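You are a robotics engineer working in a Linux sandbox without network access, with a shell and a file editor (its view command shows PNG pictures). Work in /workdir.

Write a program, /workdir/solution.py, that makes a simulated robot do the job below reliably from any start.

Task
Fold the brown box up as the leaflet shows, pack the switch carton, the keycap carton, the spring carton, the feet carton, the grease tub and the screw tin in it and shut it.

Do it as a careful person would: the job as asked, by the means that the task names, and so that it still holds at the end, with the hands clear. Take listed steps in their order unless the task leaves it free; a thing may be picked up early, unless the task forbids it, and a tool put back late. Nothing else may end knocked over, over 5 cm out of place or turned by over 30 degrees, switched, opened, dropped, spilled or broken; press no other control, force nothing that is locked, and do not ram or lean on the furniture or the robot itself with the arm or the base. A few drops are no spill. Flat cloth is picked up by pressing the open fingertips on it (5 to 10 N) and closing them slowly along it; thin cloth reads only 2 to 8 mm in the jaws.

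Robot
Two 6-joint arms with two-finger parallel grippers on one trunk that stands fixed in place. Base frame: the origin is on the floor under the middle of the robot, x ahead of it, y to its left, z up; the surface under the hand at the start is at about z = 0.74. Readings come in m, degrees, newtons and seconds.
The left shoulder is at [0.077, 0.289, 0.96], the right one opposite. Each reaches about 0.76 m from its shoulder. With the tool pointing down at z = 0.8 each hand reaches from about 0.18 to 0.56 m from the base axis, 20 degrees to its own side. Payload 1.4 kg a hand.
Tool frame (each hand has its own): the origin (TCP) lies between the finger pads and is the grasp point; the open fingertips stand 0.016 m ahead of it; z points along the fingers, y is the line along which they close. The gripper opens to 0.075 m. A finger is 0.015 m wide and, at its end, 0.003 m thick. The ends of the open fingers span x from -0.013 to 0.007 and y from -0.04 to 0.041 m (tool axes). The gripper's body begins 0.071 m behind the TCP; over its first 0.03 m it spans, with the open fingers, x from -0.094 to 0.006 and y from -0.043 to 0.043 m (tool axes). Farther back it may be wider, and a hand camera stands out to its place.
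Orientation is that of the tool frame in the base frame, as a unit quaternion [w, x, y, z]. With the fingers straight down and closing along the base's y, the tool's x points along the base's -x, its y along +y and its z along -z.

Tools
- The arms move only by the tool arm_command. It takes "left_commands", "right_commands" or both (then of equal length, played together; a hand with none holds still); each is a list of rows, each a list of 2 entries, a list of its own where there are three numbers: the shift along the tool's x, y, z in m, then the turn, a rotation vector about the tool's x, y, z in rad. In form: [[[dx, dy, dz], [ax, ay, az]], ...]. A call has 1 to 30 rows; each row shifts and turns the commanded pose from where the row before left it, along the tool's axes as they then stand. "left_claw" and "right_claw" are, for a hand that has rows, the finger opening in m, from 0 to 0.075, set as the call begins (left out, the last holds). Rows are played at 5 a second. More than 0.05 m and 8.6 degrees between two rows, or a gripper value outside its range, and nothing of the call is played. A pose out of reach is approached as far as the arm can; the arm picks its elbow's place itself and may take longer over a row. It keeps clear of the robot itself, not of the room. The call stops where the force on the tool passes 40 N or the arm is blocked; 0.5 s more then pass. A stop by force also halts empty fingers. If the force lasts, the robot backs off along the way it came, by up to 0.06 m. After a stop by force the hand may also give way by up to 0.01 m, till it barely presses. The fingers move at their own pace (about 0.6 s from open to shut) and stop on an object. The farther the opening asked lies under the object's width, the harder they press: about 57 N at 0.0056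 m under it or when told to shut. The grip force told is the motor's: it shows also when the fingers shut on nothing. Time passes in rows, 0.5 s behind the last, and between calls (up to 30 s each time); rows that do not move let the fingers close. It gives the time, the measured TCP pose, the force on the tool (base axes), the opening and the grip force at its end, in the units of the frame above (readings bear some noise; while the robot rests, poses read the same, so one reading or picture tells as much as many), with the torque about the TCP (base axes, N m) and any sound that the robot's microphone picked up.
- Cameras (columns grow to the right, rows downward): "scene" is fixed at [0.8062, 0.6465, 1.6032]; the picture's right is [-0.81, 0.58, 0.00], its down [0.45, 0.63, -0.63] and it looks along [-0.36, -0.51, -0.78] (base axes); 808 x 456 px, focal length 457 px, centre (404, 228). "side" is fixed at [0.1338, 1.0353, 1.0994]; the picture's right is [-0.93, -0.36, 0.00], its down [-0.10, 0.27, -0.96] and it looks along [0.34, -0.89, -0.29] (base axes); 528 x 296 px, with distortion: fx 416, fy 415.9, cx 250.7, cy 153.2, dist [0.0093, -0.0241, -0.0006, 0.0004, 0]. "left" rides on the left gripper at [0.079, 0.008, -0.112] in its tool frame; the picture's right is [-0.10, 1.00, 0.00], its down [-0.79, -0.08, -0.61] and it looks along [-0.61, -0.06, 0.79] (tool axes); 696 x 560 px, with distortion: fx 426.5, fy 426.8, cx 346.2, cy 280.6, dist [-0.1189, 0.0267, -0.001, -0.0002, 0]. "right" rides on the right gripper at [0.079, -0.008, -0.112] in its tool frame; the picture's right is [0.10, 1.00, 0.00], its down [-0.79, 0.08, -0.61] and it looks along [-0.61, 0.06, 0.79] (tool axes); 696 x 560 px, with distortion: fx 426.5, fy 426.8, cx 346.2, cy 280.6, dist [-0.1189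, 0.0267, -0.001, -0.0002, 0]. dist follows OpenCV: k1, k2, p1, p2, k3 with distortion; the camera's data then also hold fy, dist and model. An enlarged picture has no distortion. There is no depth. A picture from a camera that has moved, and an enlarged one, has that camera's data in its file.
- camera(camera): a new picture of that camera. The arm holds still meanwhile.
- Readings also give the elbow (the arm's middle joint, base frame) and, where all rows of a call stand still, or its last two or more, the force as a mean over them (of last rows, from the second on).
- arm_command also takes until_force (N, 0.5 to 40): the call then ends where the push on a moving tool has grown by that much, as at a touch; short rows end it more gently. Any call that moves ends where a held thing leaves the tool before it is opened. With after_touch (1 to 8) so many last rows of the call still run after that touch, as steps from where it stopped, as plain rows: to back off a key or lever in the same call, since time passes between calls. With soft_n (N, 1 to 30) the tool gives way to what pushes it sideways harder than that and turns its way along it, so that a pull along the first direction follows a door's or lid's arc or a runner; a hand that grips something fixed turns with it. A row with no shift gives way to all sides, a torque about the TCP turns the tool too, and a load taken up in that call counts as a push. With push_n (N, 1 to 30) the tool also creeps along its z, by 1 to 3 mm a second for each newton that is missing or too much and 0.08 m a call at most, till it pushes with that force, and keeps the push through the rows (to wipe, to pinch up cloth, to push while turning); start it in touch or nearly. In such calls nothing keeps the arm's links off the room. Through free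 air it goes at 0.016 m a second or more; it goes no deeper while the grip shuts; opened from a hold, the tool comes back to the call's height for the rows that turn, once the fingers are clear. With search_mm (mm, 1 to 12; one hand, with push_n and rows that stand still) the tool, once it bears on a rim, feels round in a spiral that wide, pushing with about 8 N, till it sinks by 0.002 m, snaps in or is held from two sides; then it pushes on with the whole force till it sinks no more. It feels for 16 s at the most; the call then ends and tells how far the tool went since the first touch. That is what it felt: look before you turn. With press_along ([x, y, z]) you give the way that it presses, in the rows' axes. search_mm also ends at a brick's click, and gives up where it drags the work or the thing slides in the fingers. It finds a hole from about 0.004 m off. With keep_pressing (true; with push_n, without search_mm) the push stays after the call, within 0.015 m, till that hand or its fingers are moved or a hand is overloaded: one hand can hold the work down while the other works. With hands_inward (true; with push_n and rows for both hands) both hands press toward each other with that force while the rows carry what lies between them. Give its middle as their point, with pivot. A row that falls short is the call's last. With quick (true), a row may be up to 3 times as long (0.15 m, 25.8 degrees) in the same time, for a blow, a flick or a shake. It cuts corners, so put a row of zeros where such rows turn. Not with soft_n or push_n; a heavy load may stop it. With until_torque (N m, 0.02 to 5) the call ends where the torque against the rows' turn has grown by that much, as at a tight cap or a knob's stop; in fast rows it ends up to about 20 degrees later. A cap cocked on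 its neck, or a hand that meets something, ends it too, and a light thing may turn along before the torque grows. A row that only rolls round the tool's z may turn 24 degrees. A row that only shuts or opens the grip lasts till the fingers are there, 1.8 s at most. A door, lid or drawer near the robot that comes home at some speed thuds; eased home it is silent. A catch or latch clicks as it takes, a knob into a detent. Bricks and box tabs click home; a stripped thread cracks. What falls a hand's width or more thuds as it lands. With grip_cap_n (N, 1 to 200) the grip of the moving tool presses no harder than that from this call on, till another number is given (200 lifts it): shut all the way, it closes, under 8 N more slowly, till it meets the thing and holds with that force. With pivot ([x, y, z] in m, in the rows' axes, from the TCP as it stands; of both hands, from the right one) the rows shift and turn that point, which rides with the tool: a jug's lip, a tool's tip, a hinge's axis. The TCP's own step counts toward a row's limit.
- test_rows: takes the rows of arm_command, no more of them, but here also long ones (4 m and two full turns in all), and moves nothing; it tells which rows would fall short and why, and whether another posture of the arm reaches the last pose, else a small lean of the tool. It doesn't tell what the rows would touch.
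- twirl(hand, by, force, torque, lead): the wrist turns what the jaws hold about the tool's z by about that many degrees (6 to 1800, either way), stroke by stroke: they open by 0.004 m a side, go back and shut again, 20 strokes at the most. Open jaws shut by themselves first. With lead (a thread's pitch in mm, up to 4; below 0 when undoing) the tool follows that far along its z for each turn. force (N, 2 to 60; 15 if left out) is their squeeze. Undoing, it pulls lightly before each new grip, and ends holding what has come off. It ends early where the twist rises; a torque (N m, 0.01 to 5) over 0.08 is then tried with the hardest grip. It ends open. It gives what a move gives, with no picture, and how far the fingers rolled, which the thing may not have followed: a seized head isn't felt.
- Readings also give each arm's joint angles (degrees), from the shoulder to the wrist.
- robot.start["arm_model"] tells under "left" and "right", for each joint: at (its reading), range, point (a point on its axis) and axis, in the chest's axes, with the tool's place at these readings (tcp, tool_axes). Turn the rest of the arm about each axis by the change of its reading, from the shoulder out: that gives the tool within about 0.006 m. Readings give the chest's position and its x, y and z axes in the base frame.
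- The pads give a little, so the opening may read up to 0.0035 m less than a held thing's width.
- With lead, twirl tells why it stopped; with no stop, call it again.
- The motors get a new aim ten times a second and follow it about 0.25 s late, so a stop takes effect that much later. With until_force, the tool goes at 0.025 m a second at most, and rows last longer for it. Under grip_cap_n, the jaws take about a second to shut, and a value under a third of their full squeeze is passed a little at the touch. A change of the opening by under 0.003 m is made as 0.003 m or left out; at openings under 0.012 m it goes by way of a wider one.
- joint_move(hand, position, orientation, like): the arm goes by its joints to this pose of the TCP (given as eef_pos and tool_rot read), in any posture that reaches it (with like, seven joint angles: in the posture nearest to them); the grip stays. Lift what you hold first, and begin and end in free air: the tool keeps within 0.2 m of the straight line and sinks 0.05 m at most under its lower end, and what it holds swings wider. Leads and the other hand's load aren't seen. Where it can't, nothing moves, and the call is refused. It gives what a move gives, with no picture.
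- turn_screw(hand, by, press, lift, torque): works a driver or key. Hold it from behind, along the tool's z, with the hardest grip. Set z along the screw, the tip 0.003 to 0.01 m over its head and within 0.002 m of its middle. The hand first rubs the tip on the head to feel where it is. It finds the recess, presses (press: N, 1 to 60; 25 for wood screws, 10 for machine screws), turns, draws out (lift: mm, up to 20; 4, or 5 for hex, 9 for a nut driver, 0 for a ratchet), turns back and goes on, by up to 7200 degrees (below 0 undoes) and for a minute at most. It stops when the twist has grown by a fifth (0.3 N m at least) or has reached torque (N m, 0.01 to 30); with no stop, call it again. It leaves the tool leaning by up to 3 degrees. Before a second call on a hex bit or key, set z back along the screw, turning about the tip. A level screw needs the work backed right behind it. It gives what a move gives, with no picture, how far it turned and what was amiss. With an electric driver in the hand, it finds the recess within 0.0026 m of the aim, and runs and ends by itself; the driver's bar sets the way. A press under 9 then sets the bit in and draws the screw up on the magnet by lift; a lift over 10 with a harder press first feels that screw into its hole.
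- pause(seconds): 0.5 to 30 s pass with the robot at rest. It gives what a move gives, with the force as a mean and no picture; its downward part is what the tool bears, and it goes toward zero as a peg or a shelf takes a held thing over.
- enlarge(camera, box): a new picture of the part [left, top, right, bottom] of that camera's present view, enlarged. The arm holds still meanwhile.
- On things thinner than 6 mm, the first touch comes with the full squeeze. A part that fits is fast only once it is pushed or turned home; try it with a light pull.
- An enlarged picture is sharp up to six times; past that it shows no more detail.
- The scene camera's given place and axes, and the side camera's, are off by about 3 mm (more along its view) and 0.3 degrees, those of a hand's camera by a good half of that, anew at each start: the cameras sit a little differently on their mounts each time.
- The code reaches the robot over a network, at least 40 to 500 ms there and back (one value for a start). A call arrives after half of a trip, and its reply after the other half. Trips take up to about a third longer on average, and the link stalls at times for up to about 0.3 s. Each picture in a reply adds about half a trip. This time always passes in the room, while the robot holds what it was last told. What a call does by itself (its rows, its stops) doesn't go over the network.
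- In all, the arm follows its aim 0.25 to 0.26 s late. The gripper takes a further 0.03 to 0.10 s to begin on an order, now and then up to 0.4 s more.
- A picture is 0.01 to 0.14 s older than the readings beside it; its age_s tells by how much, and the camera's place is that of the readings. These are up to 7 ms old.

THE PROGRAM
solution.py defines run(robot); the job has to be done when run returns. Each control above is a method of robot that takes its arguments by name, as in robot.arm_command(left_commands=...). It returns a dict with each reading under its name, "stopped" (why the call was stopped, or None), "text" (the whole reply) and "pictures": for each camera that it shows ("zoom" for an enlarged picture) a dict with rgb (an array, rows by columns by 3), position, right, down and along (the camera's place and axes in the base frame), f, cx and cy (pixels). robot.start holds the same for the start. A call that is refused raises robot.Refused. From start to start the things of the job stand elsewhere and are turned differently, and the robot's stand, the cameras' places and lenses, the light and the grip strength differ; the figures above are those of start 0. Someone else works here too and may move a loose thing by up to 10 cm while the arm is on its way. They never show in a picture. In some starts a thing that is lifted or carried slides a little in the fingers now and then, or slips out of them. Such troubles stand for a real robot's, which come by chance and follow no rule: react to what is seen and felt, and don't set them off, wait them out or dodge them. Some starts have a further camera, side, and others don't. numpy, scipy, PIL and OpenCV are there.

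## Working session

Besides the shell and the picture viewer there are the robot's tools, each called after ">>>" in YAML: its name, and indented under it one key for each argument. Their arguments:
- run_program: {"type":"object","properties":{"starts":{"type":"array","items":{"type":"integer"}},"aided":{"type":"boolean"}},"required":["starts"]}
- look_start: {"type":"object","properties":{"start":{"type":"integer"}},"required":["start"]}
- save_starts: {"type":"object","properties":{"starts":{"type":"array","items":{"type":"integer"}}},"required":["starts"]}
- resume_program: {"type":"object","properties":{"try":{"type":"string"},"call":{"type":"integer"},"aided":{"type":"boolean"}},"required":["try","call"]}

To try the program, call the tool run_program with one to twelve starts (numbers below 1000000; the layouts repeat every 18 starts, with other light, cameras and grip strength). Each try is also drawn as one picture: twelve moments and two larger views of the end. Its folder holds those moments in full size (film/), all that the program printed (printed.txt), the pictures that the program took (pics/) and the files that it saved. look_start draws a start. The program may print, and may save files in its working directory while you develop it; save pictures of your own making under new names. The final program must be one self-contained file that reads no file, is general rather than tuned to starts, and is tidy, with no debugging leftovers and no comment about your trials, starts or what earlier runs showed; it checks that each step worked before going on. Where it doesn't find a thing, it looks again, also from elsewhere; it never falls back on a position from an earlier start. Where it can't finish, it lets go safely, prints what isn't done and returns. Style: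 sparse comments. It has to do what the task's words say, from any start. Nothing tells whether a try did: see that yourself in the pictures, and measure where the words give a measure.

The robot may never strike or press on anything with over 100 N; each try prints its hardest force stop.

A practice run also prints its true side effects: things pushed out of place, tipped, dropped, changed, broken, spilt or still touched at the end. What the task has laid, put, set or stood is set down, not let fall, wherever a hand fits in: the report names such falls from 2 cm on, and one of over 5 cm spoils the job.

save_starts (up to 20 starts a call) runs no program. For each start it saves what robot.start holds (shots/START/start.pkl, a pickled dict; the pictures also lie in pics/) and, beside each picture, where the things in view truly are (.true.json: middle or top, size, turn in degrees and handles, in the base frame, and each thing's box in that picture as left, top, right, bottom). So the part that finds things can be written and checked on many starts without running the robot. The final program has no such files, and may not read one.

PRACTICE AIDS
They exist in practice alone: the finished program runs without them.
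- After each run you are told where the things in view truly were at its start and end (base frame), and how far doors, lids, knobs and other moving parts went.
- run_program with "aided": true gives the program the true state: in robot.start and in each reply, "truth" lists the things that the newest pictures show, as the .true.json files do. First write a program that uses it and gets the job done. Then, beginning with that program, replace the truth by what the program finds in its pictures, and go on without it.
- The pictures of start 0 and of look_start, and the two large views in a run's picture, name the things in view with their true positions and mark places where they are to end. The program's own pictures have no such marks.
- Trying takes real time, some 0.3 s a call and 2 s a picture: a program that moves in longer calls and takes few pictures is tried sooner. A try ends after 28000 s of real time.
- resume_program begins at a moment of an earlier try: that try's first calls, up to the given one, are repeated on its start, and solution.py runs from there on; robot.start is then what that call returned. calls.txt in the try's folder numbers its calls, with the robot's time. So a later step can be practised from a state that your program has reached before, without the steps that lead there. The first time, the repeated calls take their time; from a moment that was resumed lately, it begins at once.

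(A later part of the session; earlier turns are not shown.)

```bash
cd /workdir && cat act.py job.py
```

```text
# ---------------------------------------------------------------- the arms

STIFFNESS = np.array([80.0, 80, 80, 10, 10, 10])
OPEN = 0.075
TIP = np.array([0.0, 0.0, 0.0155])


def surface(solids, step=0.009):
    points = []
    for corners in solids:
        for a, b, c in corners[ConvexHull(corners).simplices]:
            n = math.ceil(max(map(np.linalg.norm, (a - b, b - c, c - a))) / step)
            points += [a + (i * (b - a) + j * (c - a)) / n for i in range(n + 1) for j in range(n + 1 - i)]
    points = np.array(points)
    return points[np.unique(np.round(points / step), axis=0, return_index=True)[1]]


CAMERA = block((-0.02, 0.105), (-0.02, 0.02), (-0.14, -0.105))
BODY = surface(hand_solids(0)[:2] + [CAMERA], 0.012)
FINGER = surface(hand_solids(0)[5:], 0.006)
BONE = 0.038


class Trouble(Exception):
    """A step did not work."""


def between(A, B, u):
    turn = Rot.from_rotvec(u * rotvec(A[:3, :3].T @ B[:3, :3])).as_matrix()
    return pose(A[:3, 3] + u * (B[:3, 3] - A[:3, 3]), A[:3, :3] @ turn)


def line(A, B, step=0.03, degrees=7.0):
    """Poses from A (left out) to B, one a row."""
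    angle = math.degrees(np.linalg.norm(rotvec(A[:3, :3].T @ B[:3, :3])))
    n = max(1, math.ceil(np.linalg.norm(B[:3, 3] - A[:3, 3]) / step), math.ceil(angle / degrees))
    return [between(A, B, (i + 1) / n) for i in range(n)]


def shifted(T, by):
    return pose(T[:3, 3] + by, T[:3, :3])


def spine(joints):
    return np.concatenate([np.linspace(a, b, n, endpoint=False) for a, b, n in zip(joints, joints[1:], (2, 10, 2, 10, 3, 2))] + [joints[-1:]])


class Arm:
    """One arm: what it reads, what it was told, and how its true pose differs from both."""

    def __init__(self, name, start):
        self.name = name
        self.chain = Chain(start["arm_model"][name], pose(start["chest position"], np.array(start["chest axes"]).T))
        self.zero = np.zeros(6)
        self.fix = np.eye(4)
        self.claw = OPEN
        self.adrift = False
        self.update(start)
        self.mount = inv(self.chain.forward(self.q)) @ View(start["pictures"][name]).told
        self.restart()

    def update(self, reply):
        told = pose(reply[self.name + "_eef_pos"], from_quat(reply[self.name + "_tool_rot"]))
        self.q = self.chain.solve(told, np.radians(reply[self.name + "_joint angles"])[[0, 1, 3, 4, 5, 6]])
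        self.opening = reply[self.name + "_opening"]
        self.force = np.array(reply[self.name + "_contact_force"])

    def restart(self, q=None):
        self.want = (self.q if q is None else q).copy()
        self.lead = np.zeros(6)
        self.push, self.contact = np.zeros(3), TIP
        self.told = self.chain.forward(self.want)

    def true(self, q):
        return self.fix @ self.chain.forward(q + self.zero)

    @property
    def now(self):
        return self.true(self.q)

    @property
    def goal(self):
        return self.true(self.want)

    def joints(self, T):
        return self.chain.guess(inv(self.fix) @ T) - self.zero

    def room(self, q):
        """Degrees left to the nearest joint limit."""
        low, high = self.chain.limits.T
        return math.degrees(min((q - low).min(), (high - q).min(), (q[2] + self.zero[2] - 0.5) / 2))

    def plan(self, path):
        out = []
        for T in path:
            q = self.joints(T)
            if self.room(q) < 0.5:
                raise Trouble(f"the {self.name} hand can't reach {np.round(T[:3, 3], 3)}")
            out.append(self.chain.solve(inv(self.fix) @ T, q + self.zero) - self.zero)
        return out

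    def lag(self):
        """How far each joint trails its aim; the shoulder's friction grows with the reach."""
        wrist = apply(self.chain.links(self.want)[3], self.chain.points[3])
        reach = np.linalg.norm((wrist - self.chain.points[0])[:2])
        return np.radians([0.22, np.interp(reach, [0.22, 0.48], [0.35, 1.05]), 0.5, 0.4, 0.38, 0.42])

    def aim(self):
        """The pose to command: the wanted joints, led by their lag and bent by the wanted push."""
        T, J = self.chain.jacobian(self.want + self.zero)
        torque = J.T @ np.r_[self.push, np.cross(T[:3, :3] @ self.contact, self.push)]
        return self.chain.forward(np.clip(self.want + self.lead + torque / STIFFNESS, *(self.chain.limits + [0.01, -0.01]).T))

    def missing(self, way):
        """The push along a way that would make up for how far the touching point trails its goal."""
        T, J = self.chain.jacobian(self.want + self.zero)
        J = way @ (J[:3] + np.cross(J[3:].T, T[:3, :3] @ self.contact).T)
        return way @ (apply(self.goal, self.contact) - apply(self.now, self.contact)) / (J / STIFFNESS @ J)

    def bow(self):
        """How far the aim lies from the wanted pose."""
        return np.linalg.norm(self.aim()[:3, 3] - self.chain.forward(self.want)[:3, 3])

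    def advance(self, q, push):
        lag = self.lag()
        self.lead = np.clip(self.lead + 2 * (q - self.want), -lag, lag)
        self.want, self.push = q, np.array(push, float)
        return self.aim()

    def bones(self, q):
        """The arm's middle line, from its foot to the wrist's motor."""
        chain, links = self.chain, self.chain.links(q + self.zero)
        points = (0, chain.points[0]), (1, chain.points[1]), (2, chain.points[2]), (2, chain.knee), (3, chain.points[3]), \
            (5, apply(chain.tool, chain.wrist)), (3, chain.motor)
        return apply(self.fix, [apply(links[j], point) for j, point in points])

    def solids(self, q):
        ball, joints = block(*[(-0.04, 0.04)] * 3), self.bones(q)
        return [apply(self.true(q), part) for part in hand_solids(self.opening, 0.006) + [CAMERA]] + [
            np.r_[a + ball, b + ball] for a, b in zip(joints[:-1], joints[1:])]

    def cloud(self, q, opening):
        """Points on the fingers, points on the rest of the hand, and points along the arm's bones."""
        T, joints = self.true(q), self.bones(q)
        fingers = np.r_[FINGER + EY * opening / 2, (FINGER + EY * opening / 2) * [1, -1, 1]]
        return apply(T, fingers), apply(T, BODY), spine(joints)

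    def hull(self, poses=None):
        """What the arm takes up now, or at all these poses."""
        postures = [self.q] if poses is None else map(self.joints, poses)
        fingers, body, bones = map(np.concatenate, zip(*[self.cloud(q, self.claw) for q in postures]))
        return [(cKDTree(np.r_[fingers[::4], body]), 0.0), (cKDTree(bones), BONE)]


class Rig:
    """Moves both arms by true poses and takes pictures."""

    def __init__(self, robot):
        self.robot = robot
        self.arms = {name: Arm(name, robot.start) for name in OTHER}
        self.left, self.right = self.arms["left"], self.arms["right"]
        self.fixed = {name: View(picture) for name, picture in robot.start["pictures"].items() if name not in OTHER}
        self.reply, self.clicks = None, 0

    def call(self, control, **arguments):
        reply = getattr(self.robot, control)(**arguments)
        if "left_eef_pos" in reply:
            self.reply = reply
            self.clicks += sum(line.count("click") for line in reply["text"].splitlines() if line.startswith("heard"))
            for arm in self.arms.values():
                arm.update(reply)
        return reply

    def send(self, aims, claws, **options):
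        """Plays commanded poses, a list for each moving arm."""
        rows = {arm: [] for arm in aims}
        for poses in zip(*aims.values()):
            n = max(len(line(arm.told, T, 0.048, 8.3)) for arm, T in zip(aims, poses))
            for arm, T in zip(aims, poses):
                for step in [between(arm.told, T, (i + 1) / n) for i in range(n)]:
                    d = inv(arm.told) @ step
                    rows[arm].append([d[:3, 3].tolist(), rotvec(d[:3, :3]).tolist()])
                    arm.told = step
        for arm, claw in claws.items():
            arm.claw = claw
        for i in range(0, len(next(iter(rows.values()))), 30):
            arguments = {arm.name + "_commands": rows[arm][i:i + 30] for arm in rows}
            if i == 0:
                arguments.update({arm.name + "_claw": float(claw) for arm, claw in claws.items()})
            reply = self.call("arm_command", **arguments, **options)
            if reply["stopped"] or "out of reach" in reply["text"]:
                for arm in rows:
                    arm.restart()
                    arm.adrift = True
                raise Trouble(f"a move was stopped: {reply['stopped'] or 'out of reach'}")

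    def play(self, paths, claws=None, pushes=None, **options):
        """Follows a list of true poses with each arm in paths, a pose a row.

        pushes gives an arm's force on the work: one to ramp to, or one for each row."""
        claws, pushes = claws or {}, pushes or {}
        plans = {arm: arm.plan(path) for arm, path in paths.items()}
        plans.update({arm: [arm.want] for arm in list(claws) + list(pushes) if arm not in plans})
        n = max(map(len, plans.values()))
        for arm, plan in plans.items():
            push = np.array(pushes.get(arm, arm.push), float)
            push = list(np.linspace(arm.push, push, len(plan) + 1)[1:] if push.ndim == 1 else push)
            plans[arm] = list(zip(plan + plan[-1:] * (n - len(plan)), push + push[-1:] * (n - len(push))))
        aims = {arm: [] for arm in plans}
        for i in range(n):
            for arm, plan in plans.items():
                aims[arm].append(arm.advance(*plan[i]))
            # A long call whose aim lies far beyond the touch would count as a blocked arm.
            if i == n - 1 or any(len(aims[arm]) > 1 and arm.bow() > 0.048 for arm in plans):
                self.send(aims, claws, **options)
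                aims, claws = {arm: [] for arm in plans}, {}

    def move(self, arm, *goals, step=0.03, degrees=7.0, claw=None, push=None, **options):
        path = [arm.goal]
        for T in goals:
            path += line(path[-1], T, step, degrees)
        self.play({arm: path[1:]}, {} if claw is None else {arm: claw}, {} if push is None else {arm: push}, **options)

    def press(self, arm, push, rows=2):
        self.play({arm: [arm.goal] * rows}, pushes={arm: push})

    def track(self, arm, T, ways, claw=None):
        """One step against the card's spring; along each of ways (direction, least, most) the push grows by what was missing.

        If the other hand bears down on the work, it pushes back."""
        push = sum(way * np.clip(way @ arm.push + 0.6 * arm.missing(way), least, most) for way, least, most in ways)
        other, pushes = self.arms[OTHER[arm.name]], {arm: push}
        if other.push[2] < -5:
            pushes[other] = np.r_[-0.4 * push[:2], other.push[2]]
        self.play({arm: [T]}, {} if claw is None else {arm: claw}, pushes)

    def grip(self, arm, claw, rows=3, **options):
        self.send({arm: [arm.told] * rows}, {arm: claw}, **options)

    def settle(self, arm, within=0.0008, tries=4):
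        """In free air: works off what the joints' friction has left."""
        for _ in range(tries):
            if np.linalg.norm(apply(arm.now, arm.contact) - apply(arm.goal, arm.contact)) < within:
                break
            miss = arm.want - arm.q
            way = np.sign(miss) * (np.abs(miss) > 0.001)
            held = (arm.lead + miss) * way
            arm.lead = np.where(way == 0, arm.lead, way * np.maximum(held, 0.6 * arm.lag()))
            self.send({arm: [arm.aim()] * 2}, {})

    def swing(self, arm, T):
        """By the joints, through free air; also tells the arm its aim afresh."""
        q = arm.plan([T])[0]
        aim = arm.chain.forward(q)
        self.call("joint_move", hand=arm.name, position=aim[:3, 3].tolist(), orientation=to_quat(aim[:3, :3]),
                  like=np.degrees(np.insert(q, 2, 0)).tolist())
        arm.restart(q)
        arm.adrift = False

    def picture(self, name, around=None, size=None):
        """A new view; of a fixed camera enlarged to size (m) round a point, if given."""
        if name in self.arms:
            arm = self.arms[name]
            view = View(self.call("camera", camera=name)["pictures"][name], arm.now @ arm.mount)
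            view.q = arm.q
            view.hide([apply(arm.now, part) for part in hand_solids(arm.opening, 0.002)])
            other = self.arms[OTHER[name]]
            view.hide(other.solids(other.q))
            return view
        whole = self.fixed[name]
        if around is None:
            view = View(self.call("camera", camera=name)["pictures"][name], whole.T)
        else:
            half = 0.5 * size * whole.f[0] / np.linalg.norm(around - whole.T[:3, 3]) * whole.size / whole.size[1]
            half = np.minimum(half, whole.size / 2 - 1)
            middle = np.clip(whole.pixels(around), half, whole.size - half)
            reply = self.call("enlarge", camera=name, box=[int(v) for v in np.r_[middle - half, middle + half]])
            view = View(reply["pictures"]["zoom"])
            view.T = whole.T @ inv(whole.told) @ view.told
        for arm in self.arms.values():
            view.hide(arm.solids(arm.q))
        return view


# ---------------------------------------------------------------- moving about

FAR = 0.64
PLATFORM = np.array([0.17, 0.0, 0.895])
KEEP, SAG, CREEP = 0.6, 2.0, 5.5
LEVERS = np.array([0.5, 0.5, 0.4, 0.25, 0.25, 0.22])


def leaning(degrees, toward, y):
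    """Tool axes: fingers down but leaning so that they point toward a compass angle; y is the closing line's angle."""
    heading = rot(EZ, toward) @ EX
    return rot(np.cross(heading, EZ), degrees) @ frame(-EZ, rot(EZ, y) @ EX)


def at(point, R, tip=TIP):
    """The tool pose that puts its point tip at a point given in mm."""
    return pose(np.asarray(point, float) / 1000 - R @ tip, R)


def crease(box, name):
    """A crease's frame: x across the flat panel, y along the crease from its middle, z out of the parent's inner face."""
    parent, point, axis, outline = PANELS[name]
    middle = point + axis * ((outline - point) @ axis).mean()
    return box.panels()[parent] @ pose(middle, np.column_stack([np.cross(EZ, axis), -axis, EZ]))


def width(name):
    _, point, axis, outline = PANELS[name]
    return 1000 * ((outline - point) @ np.cross(EZ, axis)).max()


def polar(r, degrees, along=0.0):
    return np.array([r * math.cos(math.radians(degrees)), along, r * math.sin(math.radians(degrees))])


def astride(degrees, lean, flip):
    """Tool axes in a crease's frame, with the fingers flat along a panel folded that far."""
    z, x = -polar(1, degrees), flip * EY
    return np.column_stack([x, np.cross(z, x), z]) @ turn_about(0 * EY, EY, math.radians(lean))[:3, :3]


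def corner(lean, y=0.0):
    """The point of the fingertip that leads when the hand leans."""
    return TIP + [-0.005 * np.clip(lean / 10, -1, 1), y / 1000, 0]


def settled(rest, held, seconds):
    """Where a crease springs back to after being held folded."""
    return max(rest, rest + (KEEP * held - SAG - rest) * (1 - math.exp(-seconds / CREEP)))


def sweep(turn):
    """About how far the hand goes when the joints turn that much."""
    return np.abs(turn * LEVERS).max()


def stride(a, b, step):
    return list(np.linspace(a, b, math.ceil(sweep(b - a) / step + 1e-9) + 1)[1:])


def card_gap(box, points, names):
    least, frames = 1.0, box.panels()
    for name in names:
        outline = PANELS[name][3]
        p = apply(inv(frames[name]), points)
        edge = np.roll(outline, -1, 0) - outline
        normal = np.c_[edge[:, 1], -edge[:, 0]] / np.linalg.norm(edge, axis=1)[:, None]
        beside = (p[:, :2] @ normal.T - (outline[:, :2] * normal).sum(1)).max(1)
        least = min(least, np.hypot(np.maximum(beside, 0), p[:, 2]).min() - CARD / 2)
    return least


class Worker:
    """Knows where the box is and keeps the arms clear of it, of the room and of each other."""

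    def __init__(self, robot):
        self.rig = Rig(robot)
        self.left, self.right = self.rig.left, self.rig.right
        self.box = None
        self.stock = 0.04
        self.weight = None
        self.locked = set()
        self.chance = np.random.default_rng(0)

    def other(self, arm):
        return self.rig.arms[OTHER[arm.name]]

    def gap(self, arm, q, opening, box=None, touched=(), other=None):
        """The least room round an arm, in m; the fingers may meet what touched names."""
        box = box or self.box
        fingers, body, bones = arm.cloud(q, opening)
        hand = np.r_[fingers, body]
        other = self.other(arm).hull() if other is None else other
        gaps = [body[:, 2].min() - TABLE, fingers[:, 2].min() - TABLE + (0.014 if "table" in touched else 0),
                bones[:, 2].min() - BONE - TABLE, FAR - hand[:, 0].max(), (hand - PLATFORM)[:, [0, 2]].max(1).min(),
                np.maximum(hand[:, 1] + 0.02, hand[:, 2] - TABLE - self.stock).min() if self.stock else 1.0,
                card_gap(box, body, NAMES), card_gap(box, bones, NAMES) - BONE,
                card_gap(box, fingers, [name for name in NAMES if name not in touched]),
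                cKDTree(bones[:12]).query(body)[0].min() - BONE - 0.008]
        for tree, radius in other:
            gaps += [tree.query(hand[::4])[0].min() - radius - 0.016, tree.query(bones)[0].min() - radius - BONE - 0.02]
        self.why = int(np.argmin(gaps))
        return min(gaps)

    def choose(self, options, touched, what, avoid=None):
        """The best of options (cost, arm, way, [(pose, opening, box), ...]) that is within reach and clear.

        avoid stands in for the other arm's present hull."""
        ranked = []
        for cost, arm, way, keys in options:
            room = 15.0
            for T, _, _ in keys:
                room = min(room, arm.room(arm.joints(T)))
                if room < 3:
                    break
            else:
                ranked.append((cost - 0.5 * room, len(ranked), arm, way, keys))
        best = (np.inf, None, None)
        hulls = {arm: self.other(arm).hull() if avoid is None else avoid for arm in (self.left, self.right)}
        for cost, _, arm, way, keys in sorted(ranked):
            if cost >= best[0]:
                break
            gap = 0.012
            for T, opening, box in keys:
                gap = min(gap, self.gap(arm, arm.joints(T), opening, box, touched, hulls[arm]))
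                if gap < 0.003:
                    break
            else:
                best = min(best, (cost + 1500 * (0.012 - gap), arm, way), key=lambda b: b[0])
        if best[1] is None:
            raise Trouble(f"no hand gets at {what}")
        log('choose', what, best[1].name, str(best[2])[:40], round(best[0], 1), 'of', len(ranked))
        return best[1:]

    def route(self, arm, goal, opening):
        """Postures that lead to a goal, keeping more room the farther they are from both ends."""
        other = self.other(arm).hull()
        ends = [(q, self.gap(arm, q, opening, other=other)) for q in (arm.want, goal)]

        def clear(q):
            needed = min([0.025] + [gap - 0.002 + 0.12 * sweep(q - end) for end, gap in ends])
            return arm.room(q) > 0.4 and self.gap(arm, q, opening, other=other) >= needed

        def grow(tree, q):
            way = min(tree, key=lambda way: np.linalg.norm((way[-1] - q) * LEVERS))
            steps = list(itertools.takewhile(clear, stride(way[-1], q, 0.016)))
            tree += [way + [step] for step in steps[::-3]]
            return way + steps[-1:]

        trees, home = [[[arm.want]], [[goal]]], arm.joints(self.home(arm))
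        for n in range(500):
            via = self.chance.dirichlet([0.5] * 3) @ [arm.want, goal, home] + self.chance.normal(size=6) * 0.12 / LEVERS ** 0.7
            ways = [grow(trees[n % 2], via if n else goal)]
            ways.append(grow(trees[1 - n % 2], ways[0][-1]))
            if np.allclose(ways[0][-1], ways[1][-1]):
                corners = ways[n % 2] + ways[1 - n % 2][-2::-1]
                break
        else:
            raise Trouble(f"the {arm.name} hand has no free way")
        path = [corners.pop(0)]
        while corners:
            last = next(i for i in range(len(corners))[::-1] if i == 0 or all(map(clear, stride(path[-1], corners[i], 0.016))))
            path += stride(path[-1], corners[last], 0.028) + [corners[last]]
            del corners[:last + 1]
        return path[1:]

    def travel(self, arm, T, claw=None):
        """Through free air to a pose."""
        if arm.adrift:
            self.rig.swing(arm, arm.now)
        path = self.route(arm, arm.plan([T])[0], max(arm.claw, claw or 0))
        self.rig.play({arm: list(map(arm.true, path))}, {} if claw is None else {arm: claw})

    def withdraw(self, arm, by=0.045):
        """Draws the hand back along its fingers, as far as the arm can."""
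        path = line(arm.goal, arm.goal @ pose(-by * EZ), 0.012)
        path = list(itertools.takewhile(lambda T: arm.room(arm.joints(T)) > 1, path))
        if path:
            self.rig.play({arm: path})

    def home(self, arm):
        return pose([0.27, 0.42, 0.96] if arm is self.left else [0.30, -0.22, 0.95], leaning(0, 0, 90))

    def pause(self, seconds):
        self.rig.call("pause", seconds=seconds)

    # ------------------------------------------------------------ looking

    def survey(self):
        """Finds the blank, and by it how far the arms and cameras truly are from where they read."""
        rig = self.rig
        for arm in (self.right, self.left):
            rig.swing(arm, self.home(arm))
        scene = rig.picture("scene")
        self.box = seek_box(scene, Box(x=0.45, y=0.2))
        self.box = fit([scene], self.box, dict(x=0.01, y=0.01, yaw=2), [None], (4, 3, 2, 2))[0]
        centre = pose([self.box["x"], self.box["y"], TABLE])
        stations = {
            self.left: [((-30, 130, 130), 0, 0, 0), ((-60, -10, 70), 0, 0, 10), ((-90, -20, 70), 35, 200, 20),
                        ((-50, -60, 130), 10, 0, 90), ((-20, 30, 90), 35, -80, 45), ((-30, 30, 80), 45, 0, 90),
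                        ((-40, 40, 110), 10, 0, 160), ((-30, 90, 90), 0, 0, 90)],
            self.right: [((-80, -200, 130), 0, 0, 140), ((-50, -150, 120), 10, 60, 130), ((-30, -90, 80), 20, 60, 180),
                         ((-20, -30, 100), 40, 60, 150), ((-40, -60, 80), 35, 60, 70), ((-60, -120, 110), 30, 60, 220)]}
        views = {}
        for arm, places in stations.items():
            views[arm] = []
            for point, *angles in places:
                T = centre @ at(point, leaning(*angles))
                if arm.room(arm.joints(T)) > 3 and self.gap(arm, arm.joints(T), OPEN) > 0.035:
                    self.travel(arm, T, OPEN)
                    views[arm].append(rig.picture(arm.name))
            self.travel(arm, self.home(arm))
            arm.mount = fit_mount(views[arm], arm.mount, arm.opening)
            for view in list(views[arm]):
                view.T = arm.true(view.q) @ arm.mount
                seek_camera(view, self.box)
                report = fit([view], self.box, {}, [(0.015, 3, view.T[:3, 3] + 0.15 * view.T[:3, 2])], (12, 8, 5, 3, 2, 2))[1]
                log(arm.name, 'view', round(share(report), 2), report[0, 1].sum())
                if share(report) < 0.6 or report[0, 1].sum() < 40:
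                    views[arm].remove(view)
        self.calibrate(views)

    def calibrate(self, views):
        """Finds the joints' zero errors and the blank's place that together explain the hand cameras' views."""
        box, B = self.box, self.box.frame
        spread = np.radians([1, 1.5, 2, 3, 2, 3])
        points = apply(inv(B), edge_points(box)[0] + EZ * CARD / 2)
        seen = {view: seen_edges(view, box, view.T) for arm in views for view in views[arm]}

        def placed(x):
            return box.but(x=box["x"] + 0.005 * x[0], y=box["y"] + 0.005 * x[1], yaw=box["yaw"] + 0.4 * x[2])

        def misses(x):
            out, moved = [x], apply(placed(x).frame, points)
            for arm, zero in zip(views, x[3:].reshape(2, 6) * spread):
                for view in views[arm]:
                    index, _, uv, normal = seen[view]
                    miss = ((view.pixels(moved[index], arm.chain.forward(view.q + zero) @ arm.mount) - uv) * normal).sum(1)
                    out.append(miss * 1.5 / math.sqrt(len(miss)) * (1 + np.mean(miss ** 2) / 16) ** -0.3)
            return np.concatenate(out)

        result = least_squares(misses, np.zeros(15))
        log('calibration', result.x, 'px', np.array([np.linalg.norm(m) / 1.5 for m in np.split(result.fun[15:], np.cumsum([len(s[0]) for s in seen.values()])[:-1])]))
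        self.box = placed(result.x)
        for arm, zero in zip(views, result.x[3:].reshape(2, 6) * spread):
            arm.zero = zero
        view = self.overview()
        view.T = self.box.frame @ inv(B) @ view.T
        report = fit([view], self.box, {}, [(0.004, 0.3, self.box.frame[:3, 3])])[1]
        self.rig.fixed["scene"].T = view.T @ inv(view.told) @ self.rig.fixed["scene"].told
        log('scene', share(report))

    def overview(self):
        corners = np.concatenate([apply(T, PANELS[name][3]) for name, T in self.box.panels().items()])
        middle = (corners.min(0) + corners.max(0)) / 2
        return self.rig.picture("scene", middle, 1.7 * np.linalg.norm(corners - middle, axis=1).max())

    def look(self, arm=None, **spreads):
        """Finds the box and its creases anew, given how unsure they are; corrects the arm's idea of its pose, too."""
        free = {name: 2 for name in NAMES[1:] if self.box[name] and name not in self.locked}
        free.update(x=0.006, y=0.006, yaw=2.0, **spreads)
        place = {key: free[key] for key in PLACE if key in free}
        sure = [name for name in NAMES if all(free.get(crease, 0) < 8 for crease in lineage(name))]
        views, loose = [self.overview()], [None]
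        box, report = fit(views, self.box, place, loose, (20, 12, 8, 5, 3, 2), sure)
        if share(report, sure) < 0.55:
            other, found = fit(views, seek_box(views[0], self.box, 0.11, 30), place, loose, (8, 5, 3, 2), sure)
            if share(found, sure) > 0.55 and tally(found, sure)[0] > max(40, 1.2 * tally(report, sure)[0]):
                box = other
            elif share(report, sure) < 0.4:
                box = self.box
        if arm:
            arm.fix = np.eye(4)
            views.append(self.rig.picture(arm.name))
            loose.append((0.002, 0.5, arm.now[:3, 3]))
        starts = [view.T for view in views]
        self.box, report = fit_folds(views, box, free, loose)
        astray = {name: 10 for name in NAMES if free.get(name, 8) < 8
                  and tally(report, offspring(name))[1] > 12 and share(report, offspring(name)) < 0.35}
        if astray:
            log('astray', astray)
            for view, T in zip(views, starts):
                view.T = T
            self.box, report = fit_folds(views, box, dict(free, **astray), loose)
        if arm:
            arm.fix = views[1].T @ inv(starts[1])
        check(self, views, report, spreads, arm)
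        if tally(report)[1] > 30 and share(report) < 0.35:
            self.box = box
            raise Trouble("the box doesn't look as expected")
        return report

    def weigh(self, arm, spots, force, avoid=None):
        """Holds the box down by pressing shut fingers on it at one of the spots (panel, x, y in mm), clear of avoid."""
        def tool(way, lift=0.0):
            (_, x, y), *angles = way
            return self.box.frame @ at((x, y, 1.5 + lift), leaning(*angles))

        touched = [spot[0] for spot in spots] + ["table"]
        if self.weight is arm:
            if self.gap(arm, arm.q, 0, touched=touched, other=avoid) > 0.005:
                return
            self.unweigh()
        away = apply(self.box.frame, np.r_[spots[0][1:], 0] / 1000) - arm.chain.points[0]
        heading = round(math.degrees(math.atan2(away[1], away[0])) - self.box["yaw"])
        ways = itertools.product(spots, (0, 15, 25, 35, 45), heading + np.array([0, -30, 30, -60, 60]), heading + np.arange(-180, 180, 45))
        options = [(2 * spots.index(way[0]) + 0.1 * abs(way[1] - 25), arm, way, [(tool(way, lift), 0, self.box) for lift in (0, 40)])
                   for way in ways]
        way = self.choose(options, touched, "a place to hold the box down", avoid)[1]
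        arm.contact = TIP
        self.travel(arm, tool(way, 40), 0.0)
        self.rig.move(arm, tool(way, 8), tool(way), step=0.008)
        self.rig.press(arm, -force * EZ, 4)
        self.weight = arm

    def unweigh(self):
        arm, self.weight = self.weight, None
        if arm:
            self.rig.press(arm, 0 * EZ, 4)
            self.rig.move(arm, shifted(arm.goal, 0.04 * EZ), step=0.015)

    def rest(self, arm):
        """Takes an arm out of the way, to where it hides least of the box from the scene camera."""
        if self.weight is arm:
            self.unweigh()
        scene, s = self.rig.fixed["scene"], 1 if arm is self.left else -1
        uv = scene.pixels(edge_points(self.box)[0])

        def cost(option):
            scene.hidden[:] = 0
            scene.hide(arm.solids(arm.joints(option[1])))
            return option[0] - scene.shows(uv).mean()

        places = [(0.0, self.home(arm)), (0.02, pose([0.06, s * 0.53, 0.96], leaning(0, 0, 90 + 90 * s))),
                  (0.2, pose([0.22, s * 0.16, 0.99], leaning(0, 0, 90 - 40 * s)))]
        places = [place for place in places if self.gap(arm, arm.joints(place[1]), arm.claw) > 0.03] or places
        self.travel(arm, min(places, key=cost)[1])
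```

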